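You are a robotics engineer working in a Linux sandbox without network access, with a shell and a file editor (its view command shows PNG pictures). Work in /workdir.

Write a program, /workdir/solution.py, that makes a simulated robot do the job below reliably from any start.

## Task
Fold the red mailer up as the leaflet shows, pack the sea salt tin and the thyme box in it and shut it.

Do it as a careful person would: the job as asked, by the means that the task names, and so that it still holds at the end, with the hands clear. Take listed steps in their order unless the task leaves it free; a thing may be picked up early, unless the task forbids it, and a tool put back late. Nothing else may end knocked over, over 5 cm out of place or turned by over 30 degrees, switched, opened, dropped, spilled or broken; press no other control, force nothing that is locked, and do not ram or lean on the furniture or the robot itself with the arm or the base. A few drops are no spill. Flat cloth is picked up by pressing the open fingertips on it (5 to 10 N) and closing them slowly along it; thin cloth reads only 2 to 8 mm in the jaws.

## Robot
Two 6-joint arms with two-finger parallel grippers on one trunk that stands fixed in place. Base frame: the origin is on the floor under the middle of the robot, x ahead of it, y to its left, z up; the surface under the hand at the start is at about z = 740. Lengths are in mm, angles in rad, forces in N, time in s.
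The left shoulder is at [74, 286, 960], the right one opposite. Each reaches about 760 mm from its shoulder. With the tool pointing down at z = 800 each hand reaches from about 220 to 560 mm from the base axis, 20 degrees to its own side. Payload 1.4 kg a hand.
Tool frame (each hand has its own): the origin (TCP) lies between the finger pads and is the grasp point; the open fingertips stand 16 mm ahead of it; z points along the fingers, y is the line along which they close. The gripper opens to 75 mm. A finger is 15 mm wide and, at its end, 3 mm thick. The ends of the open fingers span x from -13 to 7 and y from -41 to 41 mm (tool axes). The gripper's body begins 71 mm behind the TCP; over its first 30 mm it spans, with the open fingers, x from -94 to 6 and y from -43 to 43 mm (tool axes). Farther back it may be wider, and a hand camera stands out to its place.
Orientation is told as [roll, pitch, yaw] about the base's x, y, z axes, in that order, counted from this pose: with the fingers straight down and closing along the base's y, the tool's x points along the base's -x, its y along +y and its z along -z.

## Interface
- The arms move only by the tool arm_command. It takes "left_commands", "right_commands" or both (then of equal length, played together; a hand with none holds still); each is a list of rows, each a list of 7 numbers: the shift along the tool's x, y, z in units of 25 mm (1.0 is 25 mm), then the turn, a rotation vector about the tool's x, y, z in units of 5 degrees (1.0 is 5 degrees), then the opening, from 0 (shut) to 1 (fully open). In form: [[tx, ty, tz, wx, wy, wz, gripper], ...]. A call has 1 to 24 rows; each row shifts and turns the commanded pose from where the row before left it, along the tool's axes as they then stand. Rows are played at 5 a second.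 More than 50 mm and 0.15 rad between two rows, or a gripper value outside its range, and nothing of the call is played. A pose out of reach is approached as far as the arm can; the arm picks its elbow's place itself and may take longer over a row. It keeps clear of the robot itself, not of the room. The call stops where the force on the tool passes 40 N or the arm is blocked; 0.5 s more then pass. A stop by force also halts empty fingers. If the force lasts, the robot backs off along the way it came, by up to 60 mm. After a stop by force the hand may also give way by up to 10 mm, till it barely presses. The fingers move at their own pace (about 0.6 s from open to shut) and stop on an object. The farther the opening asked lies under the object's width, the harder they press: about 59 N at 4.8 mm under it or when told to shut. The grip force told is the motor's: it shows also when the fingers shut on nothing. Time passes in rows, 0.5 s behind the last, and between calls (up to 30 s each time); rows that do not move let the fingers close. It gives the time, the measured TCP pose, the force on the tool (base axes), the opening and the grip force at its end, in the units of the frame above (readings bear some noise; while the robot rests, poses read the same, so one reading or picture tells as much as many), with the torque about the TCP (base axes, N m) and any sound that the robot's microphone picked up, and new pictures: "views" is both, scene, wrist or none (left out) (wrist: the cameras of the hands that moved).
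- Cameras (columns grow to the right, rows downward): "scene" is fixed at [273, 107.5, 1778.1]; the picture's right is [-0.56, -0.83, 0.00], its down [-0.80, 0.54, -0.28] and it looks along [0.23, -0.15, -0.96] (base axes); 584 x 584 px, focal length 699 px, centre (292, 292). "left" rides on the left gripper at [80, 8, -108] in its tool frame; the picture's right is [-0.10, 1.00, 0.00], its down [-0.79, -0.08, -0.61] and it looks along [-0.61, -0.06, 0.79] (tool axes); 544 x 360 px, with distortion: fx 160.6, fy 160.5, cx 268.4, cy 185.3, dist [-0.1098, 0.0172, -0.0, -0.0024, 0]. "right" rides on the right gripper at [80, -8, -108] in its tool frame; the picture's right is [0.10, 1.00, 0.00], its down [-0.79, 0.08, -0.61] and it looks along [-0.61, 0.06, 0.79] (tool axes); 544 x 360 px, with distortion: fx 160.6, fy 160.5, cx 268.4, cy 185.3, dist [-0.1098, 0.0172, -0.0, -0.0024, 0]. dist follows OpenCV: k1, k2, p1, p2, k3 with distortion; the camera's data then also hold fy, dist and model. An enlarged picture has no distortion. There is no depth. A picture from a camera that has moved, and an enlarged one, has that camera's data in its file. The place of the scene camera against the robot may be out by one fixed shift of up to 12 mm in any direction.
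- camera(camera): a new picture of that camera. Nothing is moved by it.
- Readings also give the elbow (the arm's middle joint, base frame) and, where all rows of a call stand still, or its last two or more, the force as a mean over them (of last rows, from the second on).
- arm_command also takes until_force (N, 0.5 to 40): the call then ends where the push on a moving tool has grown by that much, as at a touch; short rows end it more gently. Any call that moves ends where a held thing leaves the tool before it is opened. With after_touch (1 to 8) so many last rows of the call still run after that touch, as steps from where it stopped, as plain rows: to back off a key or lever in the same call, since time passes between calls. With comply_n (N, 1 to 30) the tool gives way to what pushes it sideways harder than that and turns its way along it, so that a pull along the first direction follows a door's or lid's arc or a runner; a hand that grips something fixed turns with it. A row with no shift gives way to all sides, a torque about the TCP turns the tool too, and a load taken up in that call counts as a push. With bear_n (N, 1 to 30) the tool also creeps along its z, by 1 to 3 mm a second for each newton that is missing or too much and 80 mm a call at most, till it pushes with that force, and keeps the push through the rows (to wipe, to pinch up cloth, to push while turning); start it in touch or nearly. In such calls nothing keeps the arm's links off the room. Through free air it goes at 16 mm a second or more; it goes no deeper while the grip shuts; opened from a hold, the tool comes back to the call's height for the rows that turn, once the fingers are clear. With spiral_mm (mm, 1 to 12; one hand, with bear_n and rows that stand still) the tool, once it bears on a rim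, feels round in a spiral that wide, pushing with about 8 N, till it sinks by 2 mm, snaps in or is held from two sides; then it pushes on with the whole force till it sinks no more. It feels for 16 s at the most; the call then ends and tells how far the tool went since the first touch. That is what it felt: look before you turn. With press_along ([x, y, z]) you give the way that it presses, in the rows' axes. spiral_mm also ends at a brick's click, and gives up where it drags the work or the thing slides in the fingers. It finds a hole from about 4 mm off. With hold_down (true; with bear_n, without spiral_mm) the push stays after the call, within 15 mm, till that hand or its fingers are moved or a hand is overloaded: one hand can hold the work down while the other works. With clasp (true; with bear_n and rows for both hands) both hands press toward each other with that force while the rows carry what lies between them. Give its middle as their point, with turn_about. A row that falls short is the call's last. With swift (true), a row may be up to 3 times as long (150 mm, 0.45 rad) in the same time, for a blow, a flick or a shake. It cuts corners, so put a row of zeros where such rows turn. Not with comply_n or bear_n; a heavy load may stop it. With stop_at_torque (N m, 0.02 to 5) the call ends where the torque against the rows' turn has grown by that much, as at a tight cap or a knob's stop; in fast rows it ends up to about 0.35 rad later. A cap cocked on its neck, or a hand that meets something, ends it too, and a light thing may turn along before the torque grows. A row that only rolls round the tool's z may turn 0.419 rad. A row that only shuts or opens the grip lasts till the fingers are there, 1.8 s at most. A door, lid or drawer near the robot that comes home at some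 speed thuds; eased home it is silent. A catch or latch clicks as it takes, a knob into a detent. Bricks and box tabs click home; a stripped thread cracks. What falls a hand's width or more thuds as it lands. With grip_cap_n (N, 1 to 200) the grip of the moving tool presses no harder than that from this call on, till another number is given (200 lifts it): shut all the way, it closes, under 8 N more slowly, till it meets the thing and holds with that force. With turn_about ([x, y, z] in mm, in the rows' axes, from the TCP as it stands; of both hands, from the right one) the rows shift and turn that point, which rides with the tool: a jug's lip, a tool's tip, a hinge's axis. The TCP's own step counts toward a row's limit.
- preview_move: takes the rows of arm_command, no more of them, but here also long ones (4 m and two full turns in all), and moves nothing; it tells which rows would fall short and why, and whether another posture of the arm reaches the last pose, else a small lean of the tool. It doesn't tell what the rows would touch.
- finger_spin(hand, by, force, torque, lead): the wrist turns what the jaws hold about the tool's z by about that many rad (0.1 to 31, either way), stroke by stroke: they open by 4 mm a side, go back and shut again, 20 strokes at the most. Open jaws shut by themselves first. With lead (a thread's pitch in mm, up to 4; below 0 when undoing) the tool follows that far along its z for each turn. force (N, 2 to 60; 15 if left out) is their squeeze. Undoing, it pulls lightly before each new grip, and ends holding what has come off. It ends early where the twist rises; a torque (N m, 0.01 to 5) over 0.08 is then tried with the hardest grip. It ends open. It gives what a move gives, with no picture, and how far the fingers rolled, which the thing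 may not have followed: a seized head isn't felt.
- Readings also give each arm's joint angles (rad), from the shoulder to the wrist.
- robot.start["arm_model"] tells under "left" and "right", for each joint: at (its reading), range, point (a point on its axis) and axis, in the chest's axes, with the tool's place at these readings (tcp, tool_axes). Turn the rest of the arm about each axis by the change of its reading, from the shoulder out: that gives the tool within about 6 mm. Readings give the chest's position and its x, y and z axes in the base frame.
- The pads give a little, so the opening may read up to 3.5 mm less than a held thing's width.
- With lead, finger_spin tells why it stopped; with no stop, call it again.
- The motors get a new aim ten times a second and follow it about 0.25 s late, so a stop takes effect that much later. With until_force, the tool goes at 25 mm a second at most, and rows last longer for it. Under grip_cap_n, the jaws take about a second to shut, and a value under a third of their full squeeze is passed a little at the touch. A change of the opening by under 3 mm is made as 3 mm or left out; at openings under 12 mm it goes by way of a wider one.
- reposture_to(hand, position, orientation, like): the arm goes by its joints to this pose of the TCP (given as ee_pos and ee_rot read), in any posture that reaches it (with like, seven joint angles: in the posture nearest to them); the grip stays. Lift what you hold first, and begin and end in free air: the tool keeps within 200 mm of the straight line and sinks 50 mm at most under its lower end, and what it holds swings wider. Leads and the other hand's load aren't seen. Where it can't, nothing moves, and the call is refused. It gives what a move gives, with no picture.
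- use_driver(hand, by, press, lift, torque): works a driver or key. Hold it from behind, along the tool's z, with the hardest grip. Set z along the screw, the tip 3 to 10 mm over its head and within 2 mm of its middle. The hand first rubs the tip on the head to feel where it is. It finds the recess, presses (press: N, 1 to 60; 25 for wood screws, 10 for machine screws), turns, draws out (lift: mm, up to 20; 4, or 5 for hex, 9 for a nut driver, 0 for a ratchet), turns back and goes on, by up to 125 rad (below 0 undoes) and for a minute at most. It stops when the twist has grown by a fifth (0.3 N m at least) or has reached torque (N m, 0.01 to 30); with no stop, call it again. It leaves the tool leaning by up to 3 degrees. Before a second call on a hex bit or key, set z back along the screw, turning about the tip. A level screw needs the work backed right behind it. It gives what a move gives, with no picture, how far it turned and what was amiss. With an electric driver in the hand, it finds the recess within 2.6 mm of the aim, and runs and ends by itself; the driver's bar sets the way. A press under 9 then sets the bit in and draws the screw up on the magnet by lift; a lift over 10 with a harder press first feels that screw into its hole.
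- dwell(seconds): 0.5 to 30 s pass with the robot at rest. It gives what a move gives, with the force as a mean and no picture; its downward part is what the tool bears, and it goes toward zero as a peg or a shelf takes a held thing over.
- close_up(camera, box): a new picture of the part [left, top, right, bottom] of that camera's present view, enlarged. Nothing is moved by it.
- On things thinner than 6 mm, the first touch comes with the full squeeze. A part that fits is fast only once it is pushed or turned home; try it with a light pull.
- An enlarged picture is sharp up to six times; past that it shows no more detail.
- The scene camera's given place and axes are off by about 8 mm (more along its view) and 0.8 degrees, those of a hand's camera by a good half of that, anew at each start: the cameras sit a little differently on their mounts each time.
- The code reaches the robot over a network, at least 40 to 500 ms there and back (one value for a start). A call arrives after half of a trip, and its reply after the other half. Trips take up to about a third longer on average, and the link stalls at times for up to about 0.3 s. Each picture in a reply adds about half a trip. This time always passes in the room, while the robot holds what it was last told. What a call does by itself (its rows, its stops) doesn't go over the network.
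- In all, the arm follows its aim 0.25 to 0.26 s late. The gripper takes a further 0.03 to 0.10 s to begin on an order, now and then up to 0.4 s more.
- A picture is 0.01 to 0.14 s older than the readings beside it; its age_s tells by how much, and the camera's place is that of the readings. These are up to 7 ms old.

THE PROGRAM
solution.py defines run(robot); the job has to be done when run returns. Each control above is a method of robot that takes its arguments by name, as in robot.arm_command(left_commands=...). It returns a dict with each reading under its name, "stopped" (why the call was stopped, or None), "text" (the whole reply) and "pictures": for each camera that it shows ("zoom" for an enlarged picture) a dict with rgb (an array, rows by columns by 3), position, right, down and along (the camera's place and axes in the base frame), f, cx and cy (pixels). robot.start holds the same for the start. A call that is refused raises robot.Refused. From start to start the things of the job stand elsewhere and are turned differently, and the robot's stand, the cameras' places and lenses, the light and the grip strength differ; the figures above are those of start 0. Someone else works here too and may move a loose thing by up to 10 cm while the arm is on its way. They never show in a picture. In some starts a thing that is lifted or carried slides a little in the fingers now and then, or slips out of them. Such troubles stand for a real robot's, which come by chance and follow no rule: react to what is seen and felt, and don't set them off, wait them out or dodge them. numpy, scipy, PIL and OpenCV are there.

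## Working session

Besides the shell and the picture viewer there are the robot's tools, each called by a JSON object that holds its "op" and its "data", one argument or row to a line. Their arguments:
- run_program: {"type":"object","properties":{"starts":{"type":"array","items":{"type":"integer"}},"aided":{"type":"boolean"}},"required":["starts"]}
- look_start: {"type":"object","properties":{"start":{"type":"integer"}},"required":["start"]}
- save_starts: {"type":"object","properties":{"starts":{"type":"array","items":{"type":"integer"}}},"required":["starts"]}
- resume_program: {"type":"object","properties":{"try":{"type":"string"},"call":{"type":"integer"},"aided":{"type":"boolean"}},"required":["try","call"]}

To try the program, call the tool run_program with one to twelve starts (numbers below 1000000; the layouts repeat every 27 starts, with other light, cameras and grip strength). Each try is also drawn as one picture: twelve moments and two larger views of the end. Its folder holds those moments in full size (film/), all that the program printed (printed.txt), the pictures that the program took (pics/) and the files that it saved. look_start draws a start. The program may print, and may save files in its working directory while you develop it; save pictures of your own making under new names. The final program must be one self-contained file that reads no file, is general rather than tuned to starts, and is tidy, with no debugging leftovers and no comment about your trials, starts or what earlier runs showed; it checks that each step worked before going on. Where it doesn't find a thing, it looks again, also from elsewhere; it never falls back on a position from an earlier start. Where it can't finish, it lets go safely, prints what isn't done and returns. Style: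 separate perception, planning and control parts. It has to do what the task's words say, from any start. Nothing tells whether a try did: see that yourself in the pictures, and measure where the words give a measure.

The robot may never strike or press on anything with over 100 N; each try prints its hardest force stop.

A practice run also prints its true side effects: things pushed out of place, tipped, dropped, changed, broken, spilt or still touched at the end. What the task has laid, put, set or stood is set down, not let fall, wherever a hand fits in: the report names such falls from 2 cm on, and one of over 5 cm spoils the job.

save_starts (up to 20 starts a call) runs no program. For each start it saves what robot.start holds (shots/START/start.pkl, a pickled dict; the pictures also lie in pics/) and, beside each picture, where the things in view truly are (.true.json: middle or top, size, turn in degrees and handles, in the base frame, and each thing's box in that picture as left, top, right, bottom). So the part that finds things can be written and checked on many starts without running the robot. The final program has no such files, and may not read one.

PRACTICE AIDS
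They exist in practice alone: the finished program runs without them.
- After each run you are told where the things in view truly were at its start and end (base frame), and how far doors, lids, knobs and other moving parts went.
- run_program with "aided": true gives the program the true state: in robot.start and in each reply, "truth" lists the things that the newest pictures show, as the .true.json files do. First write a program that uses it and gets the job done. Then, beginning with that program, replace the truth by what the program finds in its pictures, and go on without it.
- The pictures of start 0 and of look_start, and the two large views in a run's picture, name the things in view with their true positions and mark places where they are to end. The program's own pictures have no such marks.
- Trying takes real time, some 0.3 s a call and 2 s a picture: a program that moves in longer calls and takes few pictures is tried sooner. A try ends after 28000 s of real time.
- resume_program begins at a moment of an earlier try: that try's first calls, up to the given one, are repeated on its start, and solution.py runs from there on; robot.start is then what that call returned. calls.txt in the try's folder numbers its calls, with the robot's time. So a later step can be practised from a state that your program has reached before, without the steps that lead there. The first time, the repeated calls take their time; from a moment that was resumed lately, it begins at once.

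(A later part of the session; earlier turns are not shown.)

{"op": "run_program", "data": {
  "starts": [90,61,39,42,35,40,44,45,51,53,57,58],
  "aided": true
}}

```text
start 90: the program ran to its end; ended at 1109 s after 583 calls; force stops 0; side effects: none; picture: runs/084_start90/film.png
truly, at the start (base frame, mm): red mailer middle [419.0, -27.0, 741.0], turned -90.0 degrees; sea salt tin middle [388.0, 272.0, 749.0], turned 149.0 degrees; red mailer inside top [423.0, -27.0, 743.0], turned -90.0 degrees; thyme box middle [570.0, -240.0, 749.0], turned -82.0 degrees; red mailer left inner wall middle [419.0, 160.0, 741.0], turned to 0.0 degrees (shut 90.0, open 0.0); red mailer left wall top middle [419.0, 126.0, 741.0], turned to 0.0 degrees (shut 90.0, open 0.0); red mailer left front ear middle [337.0, 81.0, 741.0], turned to -0.0 degrees (shut 90.0, open 0.0); red mailer left outer wall middle [419.0, 92.0, 741.0], turned to -0.0 degrees (shut 90.0, open 0.0); grooved side middle [340.0, -555.0, 764.0], turned 90.0 degrees; red mailer left back ear middle [501.0, 81.0, 741.0], turned to 0.0 degrees (shut 90.0, open 0.0); grooved side middle [410.0, -555.0, 764.0], turned -90.0 degrees; red mailer front wall middle [336.0, -27.0, 741.0], turned to 0.0 degrees (shut 90.0, open 0.0); red mailer left lid wing middle [584.0, 73.0, 741.0], turned to 0.0 degrees (shut 90.0, open 0.0); red mailer back wall middle [502.0, -27.0, 741.0], turned to -0.0 degrees (shut 90.0, open 0.0); carved tile middle [500.0, -540.0, 748.0], turned -96.0 degrees; carved tile middle [500.0, -620.0, 748.0], turned -86.0 degrees
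truly, at the end (base frame, mm): red mailer middle [421.0, 8.0, 741.0], turned -90.0 degrees; sea salt tin middle [429.0, 43.0, 752.0], turned 180.0 degrees; red mailer inside top [425.0, 8.0, 743.0], turned -90.0 degrees; thyme box middle [427.0, -22.0, 752.0], turned 0.0 degrees; red mailer left wall top middle [421.0, 93.0, 802.0], turned to 93.8 degrees (shut 90.0, open 0.0); red mailer right wall top middle [421.0, -77.0, 802.0], turned to 93.5 degrees (shut 90.0, open 0.0); red mailer left outer wall middle [421.0, 97.0, 772.0], turned to 89.6 degrees (shut 90.0, open 0.0); red mailer left back ear middle [450.0, 93.0, 770.0], turned to 89.5 degrees (shut 90.0, open 0.0); red mailer right outer wall middle [421.0, -80.0, 772.0], turned to 89.6 degrees (shut 90.0, open 0.0); red mailer left inner wall middle [421.0, 89.0, 772.0], turned to 85.5 degrees (shut 90.0, open 0.0); red mailer right back ear middle [450.0, -77.0, 770.0], turned to 89.5 degrees (shut 90.0, open 0.0); red mailer left lid wing middle [422.0, 83.0, 778.0], turned to 96.2 degrees (shut 90.0, open 0.0); red mailer left front ear middle [391.0, 93.0, 771.0], turned to 89.5 degrees (shut 90.0, open 0.0); red mailer right inner wall middle [421.0, -73.0, 772.0], turned to 85.8 degrees (shut 90.0, open 0.0); red mailer right lid wing middle [423.0, -67.0, 778.0], turned to 94.5 degrees (shut 90.0, open 0.0); red mailer right front ear middle [392.0, -77.0, 771.0], turned to 89.5 degrees (shut 90.0, open 0.0)
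truly, parts that move: red mailer left inner wall turns from 90 (shut) to 0 (open) degrees: 0 at the start, 0 to 110.9 on the way, 85.5 at the end; red mailer left wall top turns from 90 (shut) to 0 (open) degrees: 0 at the start, -0.1 to 98.3 on the way, 93.8 at the end; red mailer left front ear turns from 90 (shut) to 0 (open) degrees: -0 at the start, -25.6 to 150.7 on the way, 89.5 at the end; red mailer left outer wall turns from 90 (shut) to 0 (open) degrees: -0 at the start, -0 to 90.4 on the way, 89.6 at the end; red mailer left back ear turns from 90 (shut) to 0 (open) degrees: 0 at the start, -24.3 to 157.9 on the way, 89.5 at the end; red mailer front wall turns from 90 (shut) to 0 (open) degrees: 0 at the start, 0 to 147.3 on the way, 89.3 at the end; red mailer left lid wing turns from 90 (shut) to 0 (open) degrees: 0 at the start, -17.8 to 163.6 on the way, 96.2 at the end; red mailer back wall turns from 90 (shut) to 0 (open) degrees: -0 at the start, -0 to 145.1 on the way, 91.1 at the end
cal0.97 | DONE n=583

start 61: the program ran to its end; ended at 1280 s after 611 calls; force stops 0; side effects: none; picture: runs/084_start61/film.png
truly, at the start (base frame, mm): red mailer middle [482.0, -90.0, 741.0], turned -92.0 degrees; sea salt tin middle [514.0, 221.0, 749.0], turned 95.0 degrees; red mailer inside top [486.0, -90.0, 743.0], turned -92.0 degrees; thyme box middle [637.0, -289.0, 749.0], turned -11.0 degrees; grooved side middle [389.0, -605.0, 764.0], turned 90.0 degrees; red mailer left front ear middle [404.0, 21.0, 741.0], turned to -0.0 degrees (shut 90.0, open 0.0); grooved side middle [460.0, -605.0, 764.0], turned -90.0 degrees; red mailer left wall top middle [487.0, 63.0, 741.0], turned to 0.0 degrees (shut 90.0,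 open 0.0); red mailer left inner wall middle [488.0, 96.0, 741.0], turned to 0.0 degrees (shut 90.0, open 0.0); red mailer left outer wall middle [486.0, 29.0, 741.0], turned to -0.0 degrees (shut 90.0, open 0.0); red mailer front wall middle [400.0, -87.0, 741.0], turned to 0.0 degrees (shut 90.0, open 0.0); red mailer left back ear middle [567.0, 16.0, 741.0], turned to 0.0 degrees (shut 90.0, open 0.0); carved tile middle [549.0, -590.0, 748.0], turned -96.0 degrees; carved tile middle [549.0, -670.0, 748.0], turned -86.0 degrees; red mailer right front ear middle [397.0, -195.0, 741.0], turned to -0.0 degrees (shut 90.0, open 0.0); red mailer back wall middle [565.0, -92.0, 741.0], turned to -0.0 degrees (shut 90.0, open 0.0)
truly, at the end (base frame, mm): red mailer middle [416.0, 6.0, 741.0], turned -91.0 degrees; sea salt tin middle [425.0, 41.0, 752.0], turned 179.0 degrees; red mailer inside top [420.0, 6.0, 743.0], turned -91.0 degrees; thyme box middle [420.0, -28.0, 752.0], turned 0.0 degrees; red mailer right wall top middle [415.0, -79.0, 802.0], turned to 93.5 degrees (shut 90.0, open 0.0); red mailer left wall top middle [418.0, 91.0, 802.0], turned to 93.2 degrees (shut 90.0, open 0.0); red mailer right outer wall middle [415.0, -83.0, 772.0], turned to 89.6 degrees (shut 90.0, open 0.0); red mailer right back ear middle [444.0, -80.0, 770.0], turned to 89.5 degrees (shut 90.0, open 0.0); red mailer left outer wall middle [418.0, 94.0, 772.0], turned to 89.6 degrees (shut 90.0, open 0.0); red mailer left back ear middle [446.0, 91.0, 770.0], turned to 89.5 degrees (shut 90.0, open 0.0); red mailer right inner wall middle [415.0, -75.0, 772.0], turned to 85.8 degrees (shut 90.0, open 0.0); red mailer left inner wall middle [417.0, 87.0, 772.0], turned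 to 86.1 degrees (shut 90.0, open 0.0); red mailer right lid wing middle [417.0, -70.0, 778.0], turned to 93.4 degrees (shut 90.0, open 0.0); red mailer left lid wing middle [419.0, 82.0, 778.0], turned to 92.1 degrees (shut 90.0, open 0.0); red mailer left front ear middle [388.0, 91.0, 771.0], turned to 89.5 degrees (shut 90.0, open 0.0); red mailer right front ear middle [386.0, -79.0, 771.0], turned to 89.5 degrees (shut 90.0, open 0.0)
truly, parts that move: red mailer left front ear turns from 90 (shut) to 0 (open) degrees: -0 at the start, -24.1 to 151.1 on the way, 89.5 at the end; red mailer left wall top turns from 90 (shut) to 0 (open) degrees: 0 at the start, -0.1 to 98.1 on the way, 93.2 at the end; red mailer left inner wall turns from 90 (shut) to 0 (open) degrees: 0 at the start, -0.2 to 111.9 on the way, 86.1 at the end; red mailer left outer wall turns from 90 (shut) to 0 (open) degrees: -0 at the start, -0.1 to 90.4 on the way, 89.6 at the end; red mailer front wall turns from 90 (shut) to 0 (open) degrees: 0 at the start, 0 to 146.8 on the way, 89.3 at the end; red mailer left back ear turns from 90 (shut) to 0 (open) degrees: 0 at the start, -31.9 to 157.5 on the way, 89.5 at the end; red mailer right front ear turns from 90 (shut) to 0 (open) degrees: -0 at the start, -24.1 to 157.3 on the way, 89.5 at the end; red mailer back wall turns from 90 (shut) to 0 (open) degrees: -0 at the start, -0.4 to 147.9 on the way, 91.1 at the end
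cal0.96 | DONE n=611

start 39: the program ran to its end; ended at 1032 s after 612 calls; force stops 0; side effects: none; picture: runs/084_start39/film.png
truly, at the start (base frame, mm): red mailer middle [444.0, 19.0, 741.0], turned -109.0 degrees; sea salt tin middle [633.0, 244.0, 749.0], turned -18.0 degrees; red mailer inside top [448.0, 18.0, 743.0], turned -109.0 degrees; thyme box middle [532.0, -337.0, 749.0], turned -167.0 degrees; bamboo tray middle [500.0, 530.0, 750.0], turned -90.0 degrees; grooved side middle [389.0, -555.0, 764.0], turned 90.0 degrees; grooved side middle [460.0, -555.0, 764.0], turned -90.0 degrees; carved tile middle [549.0, -540.0, 748.0], turned -96.0 degrees; red mailer left inner wall middle [503.0, 196.0, 741.0], turned to 0.0 degrees (shut 90.0, open 0.0); red mailer right inner wall middle [385.0, -157.0, 741.0], turned to 0.0 degrees (shut 90.0, open 0.0); red mailer left front ear middle [401.0, 148.0, 741.0], turned to -0.0 degrees (shut 90.0, open 0.0); red mailer left wall top middle [493.0, 164.0, 741.0], turned to 0.0 degrees (shut 90.0, open 0.0)
truly, at the end (base frame, mm): red mailer middle [426.0, 0.0, 741.0], turned -93.0 degrees; sea salt tin middle [435.0, 37.0, 752.0], turned -3.0 degrees; red mailer inside top [430.0, 0.0, 743.0], turned -93.0 degrees; red mailer right wall top middle [422.0, -85.0, 802.0], turned to 93.1 degrees (shut 90.0, open 0.0); red mailer left wall top middle [430.0, 85.0, 802.0], turned to 90.5 degrees (shut 90.0, open 0.0); red mailer right outer wall middle [422.0, -88.0, 772.0], turned to 89.6 degrees (shut 90.0, open 0.0); red mailer left outer wall middle [430.0, 88.0, 772.0], turned to 89.6 degrees (shut 90.0, open 0.0); red mailer right inner wall middle [423.0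, -81.0, 772.0], turned to 86.3 degrees (shut 90.0, open 0.0); red mailer right lid wing middle [424.0, -74.0, 778.0], turned to 97.6 degrees (shut 90.0, open 0.0); red mailer left inner wall middle [430.0, 81.0, 772.0], turned to 88.9 degrees (shut 90.0, open 0.0); red mailer right front ear middle [393.0, -84.0, 771.0], turned to 89.5 degrees (shut 90.0, open 0.0); red mailer left front ear middle [400.0, 86.0, 771.0], turned to 89.7 degrees (shut 90.0, open 0.0); red mailer lid middle [427.0, 0.0, 800.0], turned to 91.5 degrees (shut 90.0, open 0.0); red mailer back wall middle [478.0, -2.0, 772.0], turned to 91.1 degrees (shut 90.0, open 0.0); red mailer tuck flap middle [376.0, 2.0, 771.0], turned to 88.1 degrees (shut 90.0, open 0.0); red mailer front wall middle [373.0, 2.0, 772.0], turned to 89.3 degrees (shut 90.0, open 0.0)
truly, parts that move: red mailer left inner wall turns from 90 (shut) to 0 (open) degrees: 0 at the start, 0 to 111.2 on the way, 88.9 at the end; red mailer right inner wall turns from 90 (shut) to 0 (open) degrees: 0 at the start, 0 to 111.2 on the way, 86.3 at the end; red mailer left front ear turns from 90 (shut) to 0 (open) degrees: -0 at the start, -24.2 to 152.6 on the way, 89.7 at the end; red mailer left wall top turns from 90 (shut) to 0 (open) degrees: 0 at the start, 0 to 98.3 on the way, 90.5 at the end; red mailer right wall top turns from 90 (shut) to 0 (open) degrees: 0 at the start, -0.3 to 98.1 on the way, 93.1 at the end; red mailer left outer wall turns from 90 (shut) to 0 (open) degrees: -0 at the start, -0 to 90 on the way, 89.6 at the end; red mailer right outer wall turns from 90 (shut) to 0 (open) degrees: -0 at the start, -0.3 to 90.5 on the way, 89.6 at the end; red mailer front wall turns from 90 (shut) to 0 (open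) degrees: 0 at the start, 0 to 146.8 on the way, 89.3 at the end
cal0.96 | DONE n=612

start 42: the program ran to its end; ended at 1157 s after 693 calls; force stops 0; side effects: none; picture: runs/084_start42/film.png
truly, at the start (base frame, mm): red mailer middle [457.0, -70.0, 741.0], turned 69.0 degrees; sea salt tin middle [557.0, 287.0, 749.0], turned 161.0 degrees; red mailer inside top [453.0, -68.0, 743.0], turned 69.0 degrees; thyme box middle [548.0, -290.0, 749.0], turned 152.0 degrees; grooved side middle [389.0, -555.0, 764.0], turned 90.0 degrees; grooved side middle [460.0, -555.0, 764.0], turned -90.0 degrees; bamboo tray middle [500.0, 530.0, 750.0], turned -90.0 degrees; red mailer left inner wall middle [390.0, -243.0, 741.0], turned to 0.0 degrees (shut 90.0, open 0.0); carved tile middle [549.0, -540.0, 748.0], turned -96.0 degrees; red mailer left wall top middle [402.0, -212.0, 741.0], turned to 0.0 degrees (shut 90.0, open 0.0); carved tile middle [549.0, -620.0, 748.0], turned -86.0 degrees; red mailer left outer wall middle [414.0, -181.0, 741.0], turned to -0.0 degrees (shut 90.0, open 0.0); red mailer left back ear middle [342.0, -141.0, 741.0], turned to 0.0 degrees (shut 90.0, open 0.0); red mailer right lid wing middle [339.0, 82.0, 741.0], turned to 0.0 degrees (shut 90.0, open 0.0)
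truly, at the end (base frame, mm): red mailer middle [418.0, -5.0, 741.0], turned -93.0 degrees; thyme box middle [418.0, -37.0, 752.0], turned 179.0 degrees; red mailer right wall top middle [413.0, -90.0, 802.0], turned to 93.5 degrees (shut 90.0, open 0.0); red mailer left wall top middle [423.0, 80.0, 802.0], turned to 92.7 degrees (shut 90.0, open 0.0); red mailer right outer wall middle [413.0, -93.0, 772.0], turned to 89.6 degrees (shut 90.0, open 0.0); red mailer left outer wall middle [423.0, 83.0, 772.0], turned to 89.6 degrees (shut 90.0, open 0.0); red mailer right inner wall middle [414.0, -86.0, 772.0], turned to 85.8 degrees (shut 90.0, open 0.0); red mailer right lid wing middle [415.0, -80.0, 778.0], turned to 95.2 degrees (shut 90.0, open 0.0); red mailer left inner wall middle [423.0, 76.0, 772.0], turned to 86.6 degrees (shut 90.0, open 0.0); red mailer left lid wing middle [424.0, 72.0, 778.0], turned to 90.1 degrees (shut 90.0, open 0.0); red mailer left front ear middle [393.0, 82.0, 771.0], turned to 89.6 degrees (shut 90.0, open 0.0); red mailer lid middle [419.0, -5.0, 800.0], turned to 91.5 degrees (shut 90.0, open 0.0); red mailer back wall middle [470.0, -8.0, 772.0], turned to 91.1 degrees (shut 90.0, open 0.0); red mailer tuck flap middle [368.0, -2.0, 771.0], turned to 88.1 degrees (shut 90.0, open 0.0); red mailer front wall middle [365.0, -2.0, 772.0], turned to 89.3 degrees (shut 90.0, open 0.0); grooved side middle [460.0, -555.0, 764.0], turned -90.0 degrees
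truly, parts that move: red mailer left inner wall turns from 90 (shut) to 0 (open) degrees: 0 at the start, 0 to 111.3 on the way, 86.6 at the end; red mailer left wall top turns from 90 (shut) to 0 (open) degrees: 0 at the start, -0.5 to 98.2 on the way, 92.7 at the end; red mailer left outer wall turns from 90 (shut) to 0 (open) degrees: -0 at the start, -0.1 to 90.3 on the way, 89.6 at the end; red mailer left back ear turns from 90 (shut) to 0 (open) degrees: 0 at the start, -21.5 to 156.5 on the way, 89.5 at the end; red mailer right lid wing turns from 90 (shut) to 0 (open) degrees: 0 at the start, 0 to 168 on the way, 95.2 at the end; red mailer left front ear turns from 90 (shut) to 0 (open) degrees: -0 at the start, -25.6 to 152.1 on the way, 89.6 at the end; red mailer left lid wing turns from 90 (shut) to 0 (open) degrees: 0 at the start, -8.3 to 166 on the way, 90.1 at the end; red mailer right back ear turns from 90 (shut) to 0 (open) degrees: 0 at the start, -21.5 to 153.3 on the way, 89.5 at the end
cal0.91 | 18!pick:the thyme box is not in the hand | 18#2 | DONE n=693

start 35: the program ran to its end; ended at 1218 s after 629 calls; force stops 0; side effects: none; picture: runs/084_start35/film.png
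truly, at the start (base frame, mm): red mailer middle [346.0, -27.0, 741.0], turned -136.0 degrees; sea salt tin middle [377.0, 183.0, 749.0], turned 9.0 degrees; red mailer inside top [349.0, -30.0, 743.0], turned -136.0 degrees; thyme box middle [410.0, -434.0, 749.0], turned 120.0 degrees; red mailer front wall middle [289.0, 33.0, 741.0], turned to 0.0 degrees (shut 90.0, open 0.0); red mailer right back ear middle [325.0, -161.0, 741.0], turned to 0.0 degrees (shut 90.0, open 0.0); red mailer right lid wing middle [388.0, -215.0, 741.0], turned to 0.0 degrees (shut 90.0, open 0.0); red mailer right front ear middle [212.0, -43.0, 741.0], turned to -0.0 degrees (shut 90.0, open 0.0); red mailer left front ear middle [368.0, 107.0, 741.0], turned to -0.0 degrees (shut 90.0, open 0.0); red mailer right outer wall middle [260.0, -109.0, 741.0], turned to -0.0 degrees (shut 90.0, open 0.0); red mailer right wall top middle [236.0, -133.0, 741.0], turned to 0.0 degrees (shut 90.0, open 0.0); red mailer right inner wall middle [212.0, -156.0, 741.0], turned to 0.0 degrees (shut 90.0, open 0.0); red mailer back wall middle [404.0, -87.0, 741.0], turned to -0.0 degrees (shut 90.0, open 0.0); red mailer lid middle [460.0, -146.0, 741.0], turned to -0.0 degrees (shut 90.0, open 0.0); red mailer left outer wall middle [432.0, 55.0, 741.0], turned to -0.0 degrees (shut 90.0, open 0.0); red mailer tuck flap middle [513.0, -202.0, 741.0], turned to -0.0 degrees (shut 90.0, open 0.0)
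truly, at the end (base frame, mm): red mailer middle [416.0, 1.0, 741.0], turned -90.0 degrees; sea salt tin middle [421.0, 36.0, 752.0], turned 1.0 degrees; red mailer inside top [420.0, 1.0, 743.0], turned -90.0 degrees; red mailer right wall top middle [416.0, -85.0, 802.0], turned to 92.9 degrees (shut 90.0, open 0.0); red mailer left wall top middle [417.0, 86.0, 802.0], turned to 93.7 degrees (shut 90.0, open 0.0); red mailer right outer wall middle [416.0, -88.0, 772.0], turned to 89.6 degrees (shut 90.0, open 0.0); red mailer left outer wall middle [417.0, 89.0, 772.0], turned to 89.6 degrees (shut 90.0, open 0.0); red mailer right inner wall middle [416.0, -81.0, 772.0], turned to 86.5 degrees (shut 90.0, open 0.0); red mailer left inner wall middle [417.0, 82.0, 772.0], turned to 85.6 degrees (shut 90.0, open 0.0); red mailer right lid wing middle [417.0, -74.0, 778.0], turned to 96.1 degrees (shut 90.0, open 0.0); red mailer left lid wing middle [418.0, 75.0, 778.0], turned to 96.0 degrees (shut 90.0, open 0.0); red mailer left front ear middle [387.0, 86.0, 771.0], turned to 89.5 degrees (shut 90.0, open 0.0); red mailer lid middle [417.0, 1.0, 800.0], turned to 91.5 degrees (shut 90.0, open 0.0); red mailer back wall middle [468.0, 0.0, 772.0], turned to 91.1 degrees (shut 90.0, open 0.0); red mailer tuck flap middle [367.0, 1.0, 771.0], turned to 88.1 degrees (shut 90.0, open 0.0); red mailer front wall middle [364.0, 1.0, 772.0], turned to 89.3 degrees (shut 90.0, open 0.0)
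truly, parts that move: red mailer front wall turns from 90 (shut) to 0 (open) degrees: 0 at the start, 0 to 147.3 on the way, 89.3 at the end; red mailer right back ear turns from 90 (shut) to 0 (open) degrees: 0 at the start, -24.5 to 153.2 on the way, 89.5 at the end; red mailer right lid wing turns from 90 (shut) to 0 (open) degrees: 0 at the start, 0 to 165.4 on the way, 96.1 at the end; red mailer right front ear turns from 90 (shut) to 0 (open) degrees: -0 at the start, -25.6 to 155.4 on the way, 89.5 at the end; red mailer left front ear turns from 90 (shut) to 0 (open) degrees: -0 at the start, -25.6 to 152.2 on the way, 89.5 at the end; red mailer right outer wall turns from 90 (shut) to 0 (open) degrees: -0 at the start, -0.3 to 90.4 on the way, 89.6 at the end; red mailer right wall top turns from 90 (shut) to 0 (open) degrees: 0 at the start, -0.1 to 97.9 on the way, 92.9 at the end; red mailer right inner wall turns from 90 (shut) to 0 (open) degrees: 0 at the start, 0 to 111.3 on the way, 86.5 at the end
cal0.95 | 17!pick:the sea salt tin has moved | 17#2 | DONE n=629

start 40: the program ran to its end; ended at 270 s after 168 calls; force stops 0; side effects: taste tray was pushed out of place; picture: runs/084_start40/film.png
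truly, at the start (base frame, mm): red mailer middle [414.0, -38.0, 741.0], turned -59.0 degrees; sea salt tin middle [662.0, 226.0, 749.0], turned 129.0 degrees; red mailer inside top [418.0, -36.0, 743.0], turned -59.0 degrees; thyme box middle [504.0, -331.0, 749.0], turned -157.0 degrees; bamboo tray middle [500.0, 530.0, 750.0], turned -90.0 degrees; grooved side middle [389.0, -555.0, 764.0], turned 90.0 degrees; grooved side middle [460.0, -555.0, 764.0], turned -90.0 degrees; carved tile middle [549.0, -540.0, 748.0], turned -96.0 degrees; red mailer left inner wall middle [319.0, 122.0, 741.0], turned to 0.0 degrees (shut 90.0, open 0.0); carved tile middle [549.0, -620.0, 748.0], turned -86.0 degrees; red mailer right front ear middle [399.0, -172.0, 741.0], turned to -0.0 degrees (shut 90.0, open 0.0); red mailer left lid wing middle [505.0, 132.0, 741.0], turned to 0.0 degrees (shut 90.0, open 0.0); red mailer left wall top middle [336.0, 93.0, 741.0], turned to 0.0 degrees (shut 90.0, open 0.0)
truly, at the end (base frame, mm): red mailer middle [497.0, 247.0, 745.0], turned -12.0 degrees; red mailer inside top [498.0, 251.0, 746.0], turned -12.0 degrees; thyme box middle [504.0, -331.0, 749.0], turned -157.0 degrees; red mailer left front ear middle [380.0, 210.0, 770.0], turned to -9.7 degrees (shut 90.0, open 0.0); red mailer front wall middle [486.0, 192.0, 772.0], turned to 86.0 degrees (shut 90.0, open 0.0); red mailer left outer wall middle [381.0, 271.0, 745.0], turned to 0.0 degrees (shut 90.0, open 0.0); red mailer left wall top middle [347.0, 277.0, 745.0], turned to -0.2 degrees (shut 90.0, open 0.0); red mailer left inner wall middle [317.0, 283.0, 755.0], turned to 20.6 degrees (shut 90.0, open 0.0); red mailer left back ear middle [408.0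, 348.0, 751.0], turned to 1.1 degrees (shut 90.0, open 0.0); red mailer back wall middle [514.0, 328.0, 751.0], turned to 1.8 degrees (shut 90.0, open 0.0); red mailer right front ear middle [591.0, 166.0, 770.0], turned to -10.5 degrees (shut 90.0, open 0.0); red mailer right outer wall middle [614.0, 223.0, 745.0], turned to 0.1 degrees (shut 90.0, open 0.0); red mailer left lid wing middle [433.0, 427.0, 760.0], turned to 0.9 degrees (shut 90.0, open 0.0); red mailer lid middle [530.0, 407.0, 759.0], turned to 1.6 degrees (shut 90.0, open 0.0); red mailer right back ear middle [619.0, 305.0, 751.0], turned to 1.0 degrees (shut 90.0, open 0.0); red mailer right wall top middle [647.0, 216.0, 745.0], turned to 0.9 degrees (shut 90.0, open 0.0)
truly, parts that move: red mailer left inner wall turns from 90 (shut) to 0 (open) degrees: 0 at the start, 0 to 48.7 on the way, 20.6 at the end; red mailer right front ear turns from 90 (shut) to 0 (open) degrees: -0 at the start, -23.6 to -0 on the way, -10.5 at the end; red mailer left lid wing turns from 90 (shut) to 0 (open) degrees: 0 at the start, 0 to 1 on the way, 0.9 at the end; red mailer left wall top turns from 90 (shut) to 0 (open) degrees: 0 at the start, -0.2 to 0.8 on the way, -0.2 at the end; red mailer right inner wall turns from 90 (shut) to 0 (open) degrees: 0 at the start, 0 to 47.5 on the way, 20.8 at the end; red mailer right wall top turns from 90 (shut) to 0 (open) degrees: 0 at the start, 0 to 1.1 on the way, 0.9 at the end; red mailer right outer wall turns from 90 (shut) to 0 (open) degrees: -0 at the start, -0.2 to 9.9 on the way, 0.1 at the end; red mailer left back ear turns from 90 (shut) to 0 (open) degrees: 0 at the start, 0 to 1.4 on the way, 1.1 at the end
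cal0.92 | 6!raise_front:the mailer was lost from sight | FAILED 6 the mailer was not found n=168

start 44: the program ran to its end; ended at 1306 s after 760 calls; force stops 1, the hardest at 51 N; side effects: none; picture: runs/084_start44/film.png
truly, at the start (base frame, mm): red mailer middle [489.0, -61.0, 741.0], turned -118.0 degrees; sea salt tin middle [580.0, 221.0, 749.0], turned -113.0 degrees; red mailer inside top [493.0, -62.0, 743.0], turned -118.0 degrees; thyme box middle [562.0, -411.0, 749.0], turned 65.0 degrees; grooved side middle [389.0, -555.0, 764.0], turned 90.0 degrees; grooved side middle [460.0, -555.0, 764.0], turned -90.0 degrees; bamboo tray middle [500.0, 530.0, 750.0], turned -90.0 degrees; red mailer right inner wall middle [402.0, -225.0, 741.0], turned to 0.0 degrees (shut 90.0, open 0.0); carved tile middle [549.0, -540.0, 748.0], turned -96.0 degrees; red mailer right wall top middle [417.0, -195.0, 741.0], turned to 0.0 degrees (shut 90.0, open 0.0); carved tile middle [549.0, -620.0, 748.0], turned -86.0 degrees; red mailer right outer wall middle [433.0, -166.0, 741.0], turned to -0.0 degrees (shut 90.0, open 0.0); red mailer right front ear middle [366.0, -117.0, 741.0], turned to -0.0 degrees (shut 90.0, open 0.0)
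truly, at the end (base frame, mm): red mailer middle [429.0, -3.0, 741.0], turned -96.0 degrees; thyme box middle [426.0, -40.0, 752.0], turned -5.0 degrees; red mailer right wall top middle [419.0, -88.0, 802.0], turned to 93.4 degrees (shut 90.0, open 0.0); red mailer left wall top middle [438.0, 81.0, 802.0], turned to 91.7 degrees (shut 90.0, open 0.0); red mailer right outer wall middle [419.0, -91.0, 772.0], turned to 89.6 degrees (shut 90.0, open 0.0); red mailer left outer wall middle [438.0, 84.0, 772.0], turned to 89.6 degrees (shut 90.0, open 0.0); red mailer right inner wall middle [420.0, -84.0, 772.0], turned to 85.9 degrees (shut 90.0, open 0.0); red mailer right lid wing middle [422.0, -78.0, 778.0], turned to 95.2 degrees (shut 90.0, open 0.0); red mailer left front ear middle [408.0, 84.0, 771.0], turned to 89.8 degrees (shut 90.0, open 0.0); red mailer left inner wall middle [438.0, 77.0, 772.0], turned to 87.6 degrees (shut 90.0, open 0.0); red mailer left lid wing middle [438.0, 71.0, 778.0], turned to 93.6 degrees (shut 90.0, open 0.0); red mailer lid middle [429.0, -4.0, 800.0], turned to 91.3 degrees (shut 90.0, open 0.0); red mailer back wall middle [480.0, -9.0, 772.0], turned to 91.1 degrees (shut 90.0, open 0.0); red mailer tuck flap middle [379.0, 2.0, 771.0], turned to 88.3 degrees (shut 90.0, open 0.0); red mailer front wall middle [376.0, 2.0, 772.0], turned to 89.3 degrees (shut 90.0, open 0.0); grooved side middle [460.0, -555.0, 764.0], turned -90.0 degrees
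truly, parts that move: red mailer right inner wall turns from 90 (shut) to 0 (open) degrees: 0 at the start, 0 to 111.6 on the way, 85.9 at the end; red mailer right wall top turns from 90 (shut) to 0 (open) degrees: 0 at the start, -0.1 to 97.3 on the way, 93.4 at the end; red mailer right outer wall turns from 90 (shut) to 0 (open) degrees: -0 at the start, -0.2 to 90.5 on the way, 89.6 at the end; red mailer right front ear turns from 90 (shut) to 0 (open) degrees: -0 at the start, -24.8 to 155.4 on the way, 89.5 at the end; red mailer right back ear turns from 90 (shut) to 0 (open) degrees: 0 at the start, -22.8 to 149.6 on the way, 89.5 at the end; red mailer right lid wing turns from 90 (shut) to 0 (open) degrees: 0 at the start, 0 to 162.2 on the way, 95.2 at the end; red mailer front wall turns from 90 (shut) to 0 (open) degrees: 0 at the start, 0 to 147 on the way, 89.3 at the end; red mailer left front ear turns from 90 (shut) to 0 (open) degrees: -0 at the start, -24.8 to 157.2 on the way, 89.8 at the end
cal0.96 | 12#2 | 12!latch:stopped in row 1 (right hand): force at 51 N (the readings a | 12#3 | 20#2 | 21#2 | DONE n=760

start 45: the program ran to its end; ended at 1121 s after 651 calls; force stops 0; side effects: none; picture: runs/084_start45/film.png
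truly, at the start (base frame, mm): red mailer middle [487.0, -63.0, 741.0], turned 30.0 degrees; sea salt tin middle [613.0, 326.0, 749.0], turned -63.0 degrees; red mailer inside top [485.0, -60.0, 743.0], turned 30.0 degrees; thyme box middle [685.0, -188.0, 749.0], turned 160.0 degrees; grooved side middle [389.0, -505.0, 764.0], turned 90.0 degrees; grooved side middle [460.0, -505.0, 764.0], turned -90.0 degrees; bamboo tray middle [500.0, 580.0, 750.0], turned -90.0 degrees; carved tile middle [549.0, -490.0, 748.0], turned -96.0 degrees; carved tile middle [549.0, -570.0, 748.0], turned -86.0 degrees; marble mold base middle [520.0, -760.0, 758.0], turned -90.0 degrees; carved tile middle [629.0, -530.0, 748.0], turned -88.0 degrees; red mailer left front ear middle [434.0, -188.0, 741.0], turned to -0.0 degrees (shut 90.0, open 0.0); red mailer left inner wall middle [326.0, -156.0, 741.0], turned to 0.0 degrees (shut 90.0, open 0.0); red mailer tuck flap middle [367.0, 147.0, 741.0], turned to -0.0 degrees (shut 90.0, open 0.0); red mailer left wall top middle [355.0, -139.0, 741.0], turned to -0.0 degrees (shut 90.0, open 0.0)
truly, at the end (base frame, mm): red mailer middle [429.0, -2.0, 741.0], turned -91.0 degrees; red mailer right wall top middle [428.0, -87.0, 802.0], turned to 93.5 degrees (shut 90.0, open 0.0); red mailer left wall top middle [430.0, 83.0, 802.0], turned to 93.6 degrees (shut 90.0, open 0.0); red mailer right outer wall middle [428.0, -90.0, 772.0], turned to 89.6 degrees (shut 90.0, open 0.0); red mailer left outer wall middle [430.0, 87.0, 772.0], turned to 89.6 degrees (shut 90.0, open 0.0); red mailer right inner wall middle [428.0, -83.0, 772.0], turned to 85.8 degrees (shut 90.0, open 0.0); red mailer left inner wall middle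 [430.0, 79.0, 772.0], turned to 85.7 degrees (shut 90.0, open 0.0); red mailer right lid wing middle [429.0, -76.0, 778.0], turned to 97.5 degrees (shut 90.0, open 0.0); red mailer left lid wing middle [431.0, 73.0, 778.0], turned to 95.3 degrees (shut 90.0, open 0.0); red mailer left front ear middle [400.0, 84.0, 771.0], turned to 89.5 degrees (shut 90.0, open 0.0); red mailer lid middle [429.0, -2.0, 800.0], turned to 91.5 degrees (shut 90.0, open 0.0); red mailer back wall middle [481.0, -3.0, 772.0], turned to 91.1 degrees (shut 90.0, open 0.0); red mailer tuck flap middle [379.0, -1.0, 771.0], turned to 88.1 degrees (shut 90.0, open 0.0); red mailer front wall middle [376.0, -1.0, 772.0], turned to 89.3 degrees (shut 90.0, open 0.0); grooved side middle [460.0, -505.0, 764.0], turned -90.0 degrees; grooved side middle [389.0, -505.0, 764.0], turned 90.0 degrees
truly, parts that move: red mailer left front ear turns from 90 (shut) to 0 (open) degrees: -0 at the start, -25 to 150.8 on the way, 89.5 at the end; red mailer left inner wall turns from 90 (shut) to 0 (open) degrees: 0 at the start, 0 to 111.2 on the way, 85.7 at the end; red mailer tuck flap turns from 90 (shut) to 0 (open) degrees: -0 at the start, -0 to 116 on the way, 88.1 at the end; red mailer left wall top turns from 90 (shut) to 0 (open) degrees: -0 at the start, -0.1 to 98.2 on the way, 93.6 at the end; red mailer left outer wall turns from 90 (shut) to 0 (open) degrees: -0 at the start, -0.1 to 90.4 on the way, 89.6 at the end; red mailer right lid wing turns from 90 (shut) to 0 (open) degrees: 0 at the start, 0 to 163.3 on the way, 97.5 at the end; red mailer back wall turns from 90 (shut) to 0 (open) degrees: -0 at the start, -0.1 to 147 on the way, 91.1 at the end; red mailer lid turns from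 90 (shut) to 0 (open) degrees: -0 at the start, -34.4 to 91.5 on the way, 91.5 at the end
cal0.94 | DONE n=651

start 51: the program ran to its end; ended at 1270 s after 659 calls; force stops 0; side effects: none; picture: runs/084_start51/film.png
truly, at the start (base frame, mm): red mailer middle [482.0, 37.0, 741.0], turned 113.0 degrees; sea salt tin middle [328.0, 293.0, 749.0], turned -7.0 degrees; red mailer inside top [478.0, 35.0, 743.0], turned 113.0 degrees; thyme box middle [429.0, -250.0, 749.0], turned -127.0 degrees; red mailer left lid wing middle [369.0, -119.0, 741.0], turned to 0.0 degrees (shut 90.0, open 0.0); red mailer lid middle [330.0, -27.0, 741.0], turned to -0.0 degrees (shut 90.0, open 0.0); red mailer tuck flap middle [259.0, -57.0, 741.0], turned to -0.0 degrees (shut 90.0, open 0.0); red mailer back wall middle [405.0, 4.0, 741.0], turned to -0.0 degrees (shut 90.0, open 0.0); red mailer left back ear middle [449.0, -94.0, 741.0], turned to 0.0 degrees (shut 90.0, open 0.0); red mailer right lid wing middle [292.0, 65.0, 741.0], turned to 0.0 degrees (shut 90.0, open 0.0); red mailer right back ear middle [365.0, 105.0, 741.0], turned to 0.0 degrees (shut 90.0, open 0.0); red mailer right wall top middle [423.0, 178.0, 741.0], turned to 0.0 degrees (shut 90.0, open 0.0); red mailer right inner wall middle [410.0, 208.0, 741.0], turned to 0.0 degrees (shut 90.0, open 0.0); red mailer right outer wall middle [436.0, 146.0, 741.0], turned to -0.0 degrees (shut 90.0, open 0.0); red mailer left outer wall middle [528.0, -73.0, 741.0], turned to -0.0 degrees (shut 90.0, open 0.0); red mailer left wall top middle [541.0, -104.0, 741.0], turned to 0.0 degrees (shut 90.0, open 0.0)
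truly, at the end (base frame, mm): red mailer middle [432.0, 3.0, 741.0], turned -90.0 degrees; sea salt tin middle [440.0, 37.0, 752.0], turned 0.0 degrees; red mailer inside top [436.0, 3.0, 743.0], turned -90.0 degrees; thyme box middle [434.0, -36.0, 752.0], turned -179.0 degrees; red mailer left wall top middle [432.0, 88.0, 802.0], turned to 93.2 degrees (shut 90.0, open 0.0); red mailer right wall top middle [432.0, -82.0, 802.0], turned to 93.4 degrees (shut 90.0, open 0.0); red mailer left outer wall middle [432.0, 91.0, 772.0], turned to 89.6 degrees (shut 90.0, open 0.0); red mailer right outer wall middle [432.0, -86.0, 772.0], turned to 89.6 degrees (shut 90.0, open 0.0); red mailer right back ear middle [461.0, -82.0, 770.0], turned to 89.5 degrees (shut 90.0, open 0.0); red mailer left back ear middle [461.0, 88.0, 770.0], turned to 89.5 degrees (shut 90.0, open 0.0); red mailer left inner wall middle [432.0, 84.0, 772.0], turned to 86.1 degrees (shut 90.0, open 0.0); red mailer right inner wall middle [432.0, -79.0, 772.0], turned to 85.9 degrees (shut 90.0, open 0.0); red mailer right lid wing middle [433.0, -74.0, 778.0], turned to 90.8 degrees (shut 90.0, open 0.0); red mailer left lid wing middle [434.0, 77.0, 778.0], turned to 98.2 degrees (shut 90.0, open 0.0); red mailer left front ear middle [403.0, 88.0, 771.0], turned to 89.5 degrees (shut 90.0, open 0.0); red mailer right front ear middle [402.0, -82.0, 771.0], turned to 89.5 degrees (shut 90.0, open 0.0)
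truly, parts that move: red mailer left lid wing turns from 90 (shut) to 0 (open) degrees: 0 at the start, -17.1 to 165.5 on the way, 98.2 at the end; red mailer lid turns from 90 (shut) to 0 (open) degrees: -0 at the start, -36.7 to 91.5 on the way, 91.5 at the end; red mailer tuck flap turns from 90 (shut) to 0 (open) degrees: -0 at the start, -0 to 115.9 on the way, 88.1 at the end; red mailer back wall turns from 90 (shut) to 0 (open) degrees: -0 at the start, -0 to 145 on the way, 91.1 at the end; red mailer left back ear turns from 90 (shut) to 0 (open) degrees: 0 at the start, -24.1 to 161.2 on the way, 89.5 at the end; red mailer right lid wing turns from 90 (shut) to 0 (open) degrees: 0 at the start, 0 to 165.1 on the way, 90.8 at the end; red mailer right back ear turns from 90 (shut) to 0 (open) degrees: 0 at the start, -24.1 to 155.4 on the way, 89.5 at the end; red mailer right wall top turns from 90 (shut) to 0 (open) degrees: 0 at the start, -0.2 to 97.9 on the way, 93.4 at the end
cal0.93 | DONE n=659

start 53: the program ran to its end; ended at 1125 s after 594 calls; force stops 0; side effects: none; picture: runs/084_start53/film.png
truly, at the start (base frame, mm): red mailer middle [344.0, -23.0, 741.0], turned -56.0 degrees; sea salt tin middle [445.0, 256.0, 749.0], turned -143.0 degrees; red mailer inside top [348.0, -21.0, 743.0], turned -56.0 degrees; thyme box middle [366.0, -441.0, 749.0], turned -29.0 degrees; red mailer right front ear middle [337.0, -159.0, 741.0], turned to -0.0 degrees (shut 90.0, open 0.0); bamboo tray middle [399.0, 480.0, 750.0], turned -90.0 degrees; red mailer front wall middle [276.0, -70.0, 741.0], turned to 0.0 degrees (shut 90.0, open 0.0); red mailer right outer wall middle [411.0, -122.0, 741.0], turned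 to -0.0 degrees (shut 90.0, open 0.0); red mailer right wall top middle [429.0, -150.0, 741.0], turned to 0.0 degrees (shut 90.0, open 0.0); red mailer right inner wall middle [448.0, -178.0, 741.0], turned to 0.0 degrees (shut 90.0, open 0.0); red mailer left front ear middle [216.0, 21.0, 741.0], turned to -0.0 degrees (shut 90.0, open 0.0); red mailer right back ear middle [472.0, -68.0, 741.0], turned to 0.0 degrees (shut 90.0, open 0.0); red mailer back wall middle [413.0, 23.0, 741.0], turned to -0.0 degrees (shut 90.0, open 0.0); red mailer left outer wall middle [278.0, 75.0, 741.0], turned to -0.0 degrees (shut 90.0, open 0.0); red mailer left wall top middle [259.0, 103.0, 741.0], turned to 0.0 degrees (shut 90.0, open 0.0); red mailer left back ear middle [352.0, 112.0, 741.0], turned to 0.0 degrees (shut 90.0, open 0.0)
truly, at the end (base frame, mm): red mailer middle [414.0, 5.0, 741.0], turned -90.0 degrees; sea salt tin middle [422.0, 38.0, 752.0], turned 180.0 degrees; red mailer inside top [418.0, 5.0, 743.0], turned -90.0 degrees; thyme box middle [418.0, -28.0, 752.0], turned 0.0 degrees; red mailer right wall top middle [413.0, -80.0, 802.0], turned to 92.8 degrees (shut 90.0, open 0.0); red mailer left wall top middle [414.0, 90.0, 802.0], turned to 93.3 degrees (shut 90.0, open 0.0); red mailer right outer wall middle [413.0, -83.0, 772.0], turned to 89.6 degrees (shut 90.0, open 0.0); red mailer right back ear middle [442.0, -80.0, 770.0], turned to 89.5 degrees (shut 90.0, open 0.0); red mailer left outer wall middle [414.0, 94.0, 772.0], turned to 89.6 degrees (shut 90.0, open 0.0); red mailer left back ear middle [443.0, 90.0, 770.0], turned to 89.5 degrees (shut 90.0, open 0.0); red mailer right inner wall middle [413.0, -76.0, 772.0], turned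 to 86.5 degrees (shut 90.0, open 0.0); red mailer right lid wing middle [414.0, -71.0, 778.0], turned to 93.1 degrees (shut 90.0, open 0.0); red mailer left inner wall middle [414.0, 87.0, 772.0], turned to 86.0 degrees (shut 90.0, open 0.0); red mailer left lid wing middle [415.0, 81.0, 778.0], turned to 93.6 degrees (shut 90.0, open 0.0); red mailer right front ear middle [383.0, -80.0, 771.0], turned to 89.5 degrees (shut 90.0, open 0.0); red mailer left front ear middle [384.0, 90.0, 771.0], turned to 89.5 degrees (shut 90.0, open 0.0)
truly, parts that move: red mailer right front ear turns from 90 (shut) to 0 (open) degrees: -0 at the start, -24.8 to 151.6 on the way, 89.5 at the end; red mailer front wall turns from 90 (shut) to 0 (open) degrees: 0 at the start, 0 to 147 on the way, 89.3 at the end; red mailer right outer wall turns from 90 (shut) to 0 (open) degrees: -0 at the start, -0 to 90.4 on the way, 89.6 at the end; red mailer right wall top turns from 90 (shut) to 0 (open) degrees: 0 at the start, -0.1 to 98.2 on the way, 92.8 at the end; red mailer right inner wall turns from 90 (shut) to 0 (open) degrees: 0 at the start, 0 to 111.4 on the way, 86.5 at the end; red mailer left front ear turns from 90 (shut) to 0 (open) degrees: -0 at the start, -24.8 to 145.3 on the way, 89.5 at the end; red mailer right back ear turns from 90 (shut) to 0 (open) degrees: 0 at the start, -36.8 to 158.8 on the way, 89.5 at the end; red mailer back wall turns from 90 (shut) to 0 (open) degrees: -0 at the start, -0.1 to 149 on the way, 91.2 at the end
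cal0.95 | DONE n=594

start 57: the program ran to its end; ended at 1048 s after 591 calls; force stops 0; side effects: none; picture: runs/084_start57/film.png
truly, at the start (base frame, mm): red mailer middle [395.0, 116.0, 741.0], turned -111.0 degrees; sea salt tin middle [611.0, 230.0, 749.0], turned -33.0 degrees; red mailer inside top [399.0, 115.0, 743.0], turned -111.0 degrees; thyme box middle [496.0, -258.0, 749.0], turned -18.0 degrees; grooved side middle [339.0, -505.0, 764.0], turned 90.0 degrees; grooved side middle [410.0, -505.0, 764.0], turned -90.0 degrees; carved tile middle [499.0, -490.0, 748.0], turned -96.0 degrees; carved tile middle [499.0, -570.0, 748.0], turned -86.0 degrees; bamboo tray middle [450.0, 580.0, 750.0], turned -90.0 degrees; red mailer left front ear middle [358.0, 246.0, 741.0], turned to -0.0 degrees (shut 90.0, open 0.0); carved tile middle [579.0, -530.0, 748.0], turned -88.0 degrees; red mailer left inner wall middle [462.0, 290.0, 741.0], turned to 0.0 degrees (shut 90.0, open 0.0); red mailer left wall top middle [450.0, 259.0, 741.0], turned to 0.0 degrees (shut 90.0, open 0.0); red mailer left outer wall middle [438.0, 227.0, 741.0], turned to -0.0 degrees (shut 90.0, open 0.0); red mailer front wall middle [318.0, 146.0, 741.0], turned to 0.0 degrees (shut 90.0, open 0.0); marble mold base middle [470.0, -760.0, 758.0], turned -90.0 degrees
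truly, at the end (base frame, mm): red mailer middle [416.0, -1.0, 741.0], turned -91.0 degrees; sea salt tin middle [424.0, 34.0, 752.0], turned 0.0 degrees; red mailer inside top [420.0, -1.0, 743.0], turned -91.0 degrees; thyme box middle [418.0, -31.0, 752.0], turned -1.0 degrees; red mailer right wall top middle [414.0, -86.0, 802.0], turned to 93.5 degrees (shut 90.0, open 0.0); red mailer left wall top middle [417.0, 84.0, 802.0], turned to 93.8 degrees (shut 90.0, open 0.0); red mailer right outer wall middle [414.0, -90.0, 772.0], turned to 89.6 degrees (shut 90.0, open 0.0); red mailer left outer wall middle [417.0, 87.0, 772.0], turned to 89.6 degrees (shut 90.0, open 0.0); red mailer right back ear middle [443.0, -87.0, 770.0], turned to 89.5 degrees (shut 90.0, open 0.0); red mailer left back ear middle [446.0, 83.0, 770.0], turned to 89.5 degrees (shut 90.0, open 0.0); red mailer right inner wall middle [414.0, -83.0, 772.0], turned to 85.8 degrees (shut 90.0, open 0.0); red mailer left inner wall middle [417.0, 80.0, 772.0], turned to 85.5 degrees (shut 90.0, open 0.0); red mailer left lid wing middle [418.0, 75.0, 778.0], turned to 91.9 degrees (shut 90.0, open 0.0); red mailer right lid wing middle [416.0, -77.0, 778.0], turned to 93.1 degrees (shut 90.0, open 0.0); red mailer left front ear middle [388.0, 84.0, 771.0], turned to 89.5 degrees (shut 90.0, open 0.0); red mailer right front ear middle [385.0, -86.0, 771.0], turned to 89.5 degrees (shut 90.0, open 0.0)
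truly, parts that move: red mailer left front ear turns from 90 (shut) to 0 (open) degrees: -0 at the start, -25 to 154.1 on the way, 89.5 at the end; red mailer left inner wall turns from 90 (shut) to 0 (open) degrees: 0 at the start, 0 to 106 on the way, 85.5 at the end; red mailer left wall top turns from 90 (shut) to 0 (open) degrees: 0 at the start, 0 to 98.3 on the way, 93.8 at the end; red mailer left outer wall turns from 90 (shut) to 0 (open) degrees: -0 at the start, -0.1 to 90.4 on the way, 89.6 at the end; red mailer front wall turns from 90 (shut) to 0 (open) degrees: 0 at the start, 0 to 147.1 on the way, 89.3 at the end; red mailer left back ear turns from 90 (shut) to 0 (open) degrees: 0 at the start, -22.8 to 156.9 on the way, 89.5 at the end; red mailer right back ear turns from 90 (shut) to 0 (open) degrees: 0 at the start, -22.8 to 150.1 on the way, 89.5 at the end; red mailer right outer wall turns from 90 (shut) to 0 (open) degrees: -0 at the start, -0.3 to 90.4 on the way, 89.6 at the end
cal0.98 | DONE n=591

start 58: the program ran to its end; ended at 1114 s after 601 calls; force stops 0; side effects: none; picture: runs/084_start58/film.png
truly, at the start (base frame, mm): red mailer middle [416.0, 174.0, 741.0], turned -148.0 degrees; sea salt tin middle [316.0, 347.0, 749.0], turned 97.0 degrees; red mailer inside top [419.0, 170.0, 743.0], turned -148.0 degrees; thyme box middle [511.0, -260.0, 749.0], turned -115.0 degrees; grooved side middle [340.0, -455.0, 764.0], turned 90.0 degrees; red mailer front wall middle [372.0, 244.0, 741.0], turned to 0.0 degrees (shut 90.0, open 0.0); red mailer right front ear middle [282.0, 185.0, 741.0], turned to -0.0 degrees (shut 90.0, open 0.0); grooved side middle [410.0, -455.0, 764.0], turned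 -90.0 degrees; red mailer right outer wall middle [316.0, 110.0, 741.0], turned to -0.0 degrees (shut 90.0, open 0.0); red mailer right wall top middle [287.0, 92.0, 741.0], turned to 0.0 degrees (shut 90.0, open 0.0); red mailer left front ear middle [464.0, 300.0, 741.0], turned to -0.0 degrees (shut 90.0, open 0.0); red mailer right inner wall middle [259.0, 74.0, 741.0], turned to 0.0 degrees (shut 90.0, open 0.0); red mailer back wall middle [461.0, 104.0, 741.0], turned to -0.0 degrees (shut 90.0, open 0.0); red mailer right back ear middle [369.0, 47.0, 741.0], turned to 0.0 degrees (shut 90.0, open 0.0); carved tile middle [500.0, -440.0, 748.0], turned -96.0 degrees; red mailer left outer wall middle [517.0, 238.0, 741.0], turned to -0.0 degrees (shut 90.0, open 0.0)
truly, at the end (base frame, mm): red mailer middle [430.0, 1.0, 741.0], turned -91.0 degrees; sea salt tin middle [436.0, 39.0, 752.0], turned -1.0 degrees; red mailer inside top [434.0, 1.0, 743.0], turned -91.0 degrees; thyme box middle [434.0, -34.0, 752.0], turned 180.0 degrees; red mailer right wall top middle [429.0, -84.0, 802.0], turned to 93.6 degrees (shut 90.0, open 0.0); red mailer left wall top middle [431.0, 87.0, 802.0], turned to 93.7 degrees (shut 90.0, open 0.0); red mailer right outer wall middle [429.0, -87.0, 772.0], turned to 89.6 degrees (shut 90.0, open 0.0); red mailer right back ear middle [457.0, -84.0, 770.0], turned to 89.5 degrees (shut 90.0, open 0.0); red mailer left outer wall middle [432.0, 90.0, 772.0], turned to 89.6 degrees (shut 90.0, open 0.0); red mailer left back ear middle [460.0, 86.0, 770.0], turned to 89.5 degrees (shut 90.0, open 0.0); red mailer right inner wall middle [429.0, -80.0, 772.0], turned to 85.8 degrees (shut 90.0, open 0.0); red mailer right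 lid wing middle [430.0, -74.0, 778.0], turned to 95.1 degrees (shut 90.0, open 0.0); red mailer left inner wall middle [431.0, 83.0, 772.0], turned to 85.6 degrees (shut 90.0, open 0.0); red mailer left lid wing middle [433.0, 78.0, 778.0], turned to 92.3 degrees (shut 90.0, open 0.0); red mailer right front ear middle [399.0, -83.0, 771.0], turned to 89.5 degrees (shut 90.0, open 0.0); red mailer left front ear middle [402.0, 87.0, 771.0], turned to 89.5 degrees (shut 90.0, open 0.0)
truly, parts that move: red mailer front wall turns from 90 (shut) to 0 (open) degrees: 0 at the start, 0 to 147.2 on the way, 89.3 at the end; red mailer right front ear turns from 90 (shut) to 0 (open) degrees: -0 at the start, -25.4 to 156 on the way, 89.5 at the end; red mailer right outer wall turns from 90 (shut) to 0 (open) degrees: -0 at the start, -0.1 to 90.5 on the way, 89.6 at the end; red mailer right wall top turns from 90 (shut) to 0 (open) degrees: 0 at the start, -0.1 to 98.3 on the way, 93.6 at the end; red mailer left front ear turns from 90 (shut) to 0 (open) degrees: -0 at the start, -25.4 to 148.3 on the way, 89.5 at the end; red mailer right inner wall turns from 90 (shut) to 0 (open) degrees: 0 at the start, -0.1 to 111.4 on the way, 85.8 at the end; red mailer back wall turns from 90 (shut) to 0 (open) degrees: -0 at the start, -0.1 to 149.3 on the way, 91.2 at the end; red mailer right back ear turns from 90 (shut) to 0 (open) degrees: 0 at the start, -38.1 to 156.4 on the way, 89.5 at the end
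cal0.94 | 3#2 | DONE n=601
```

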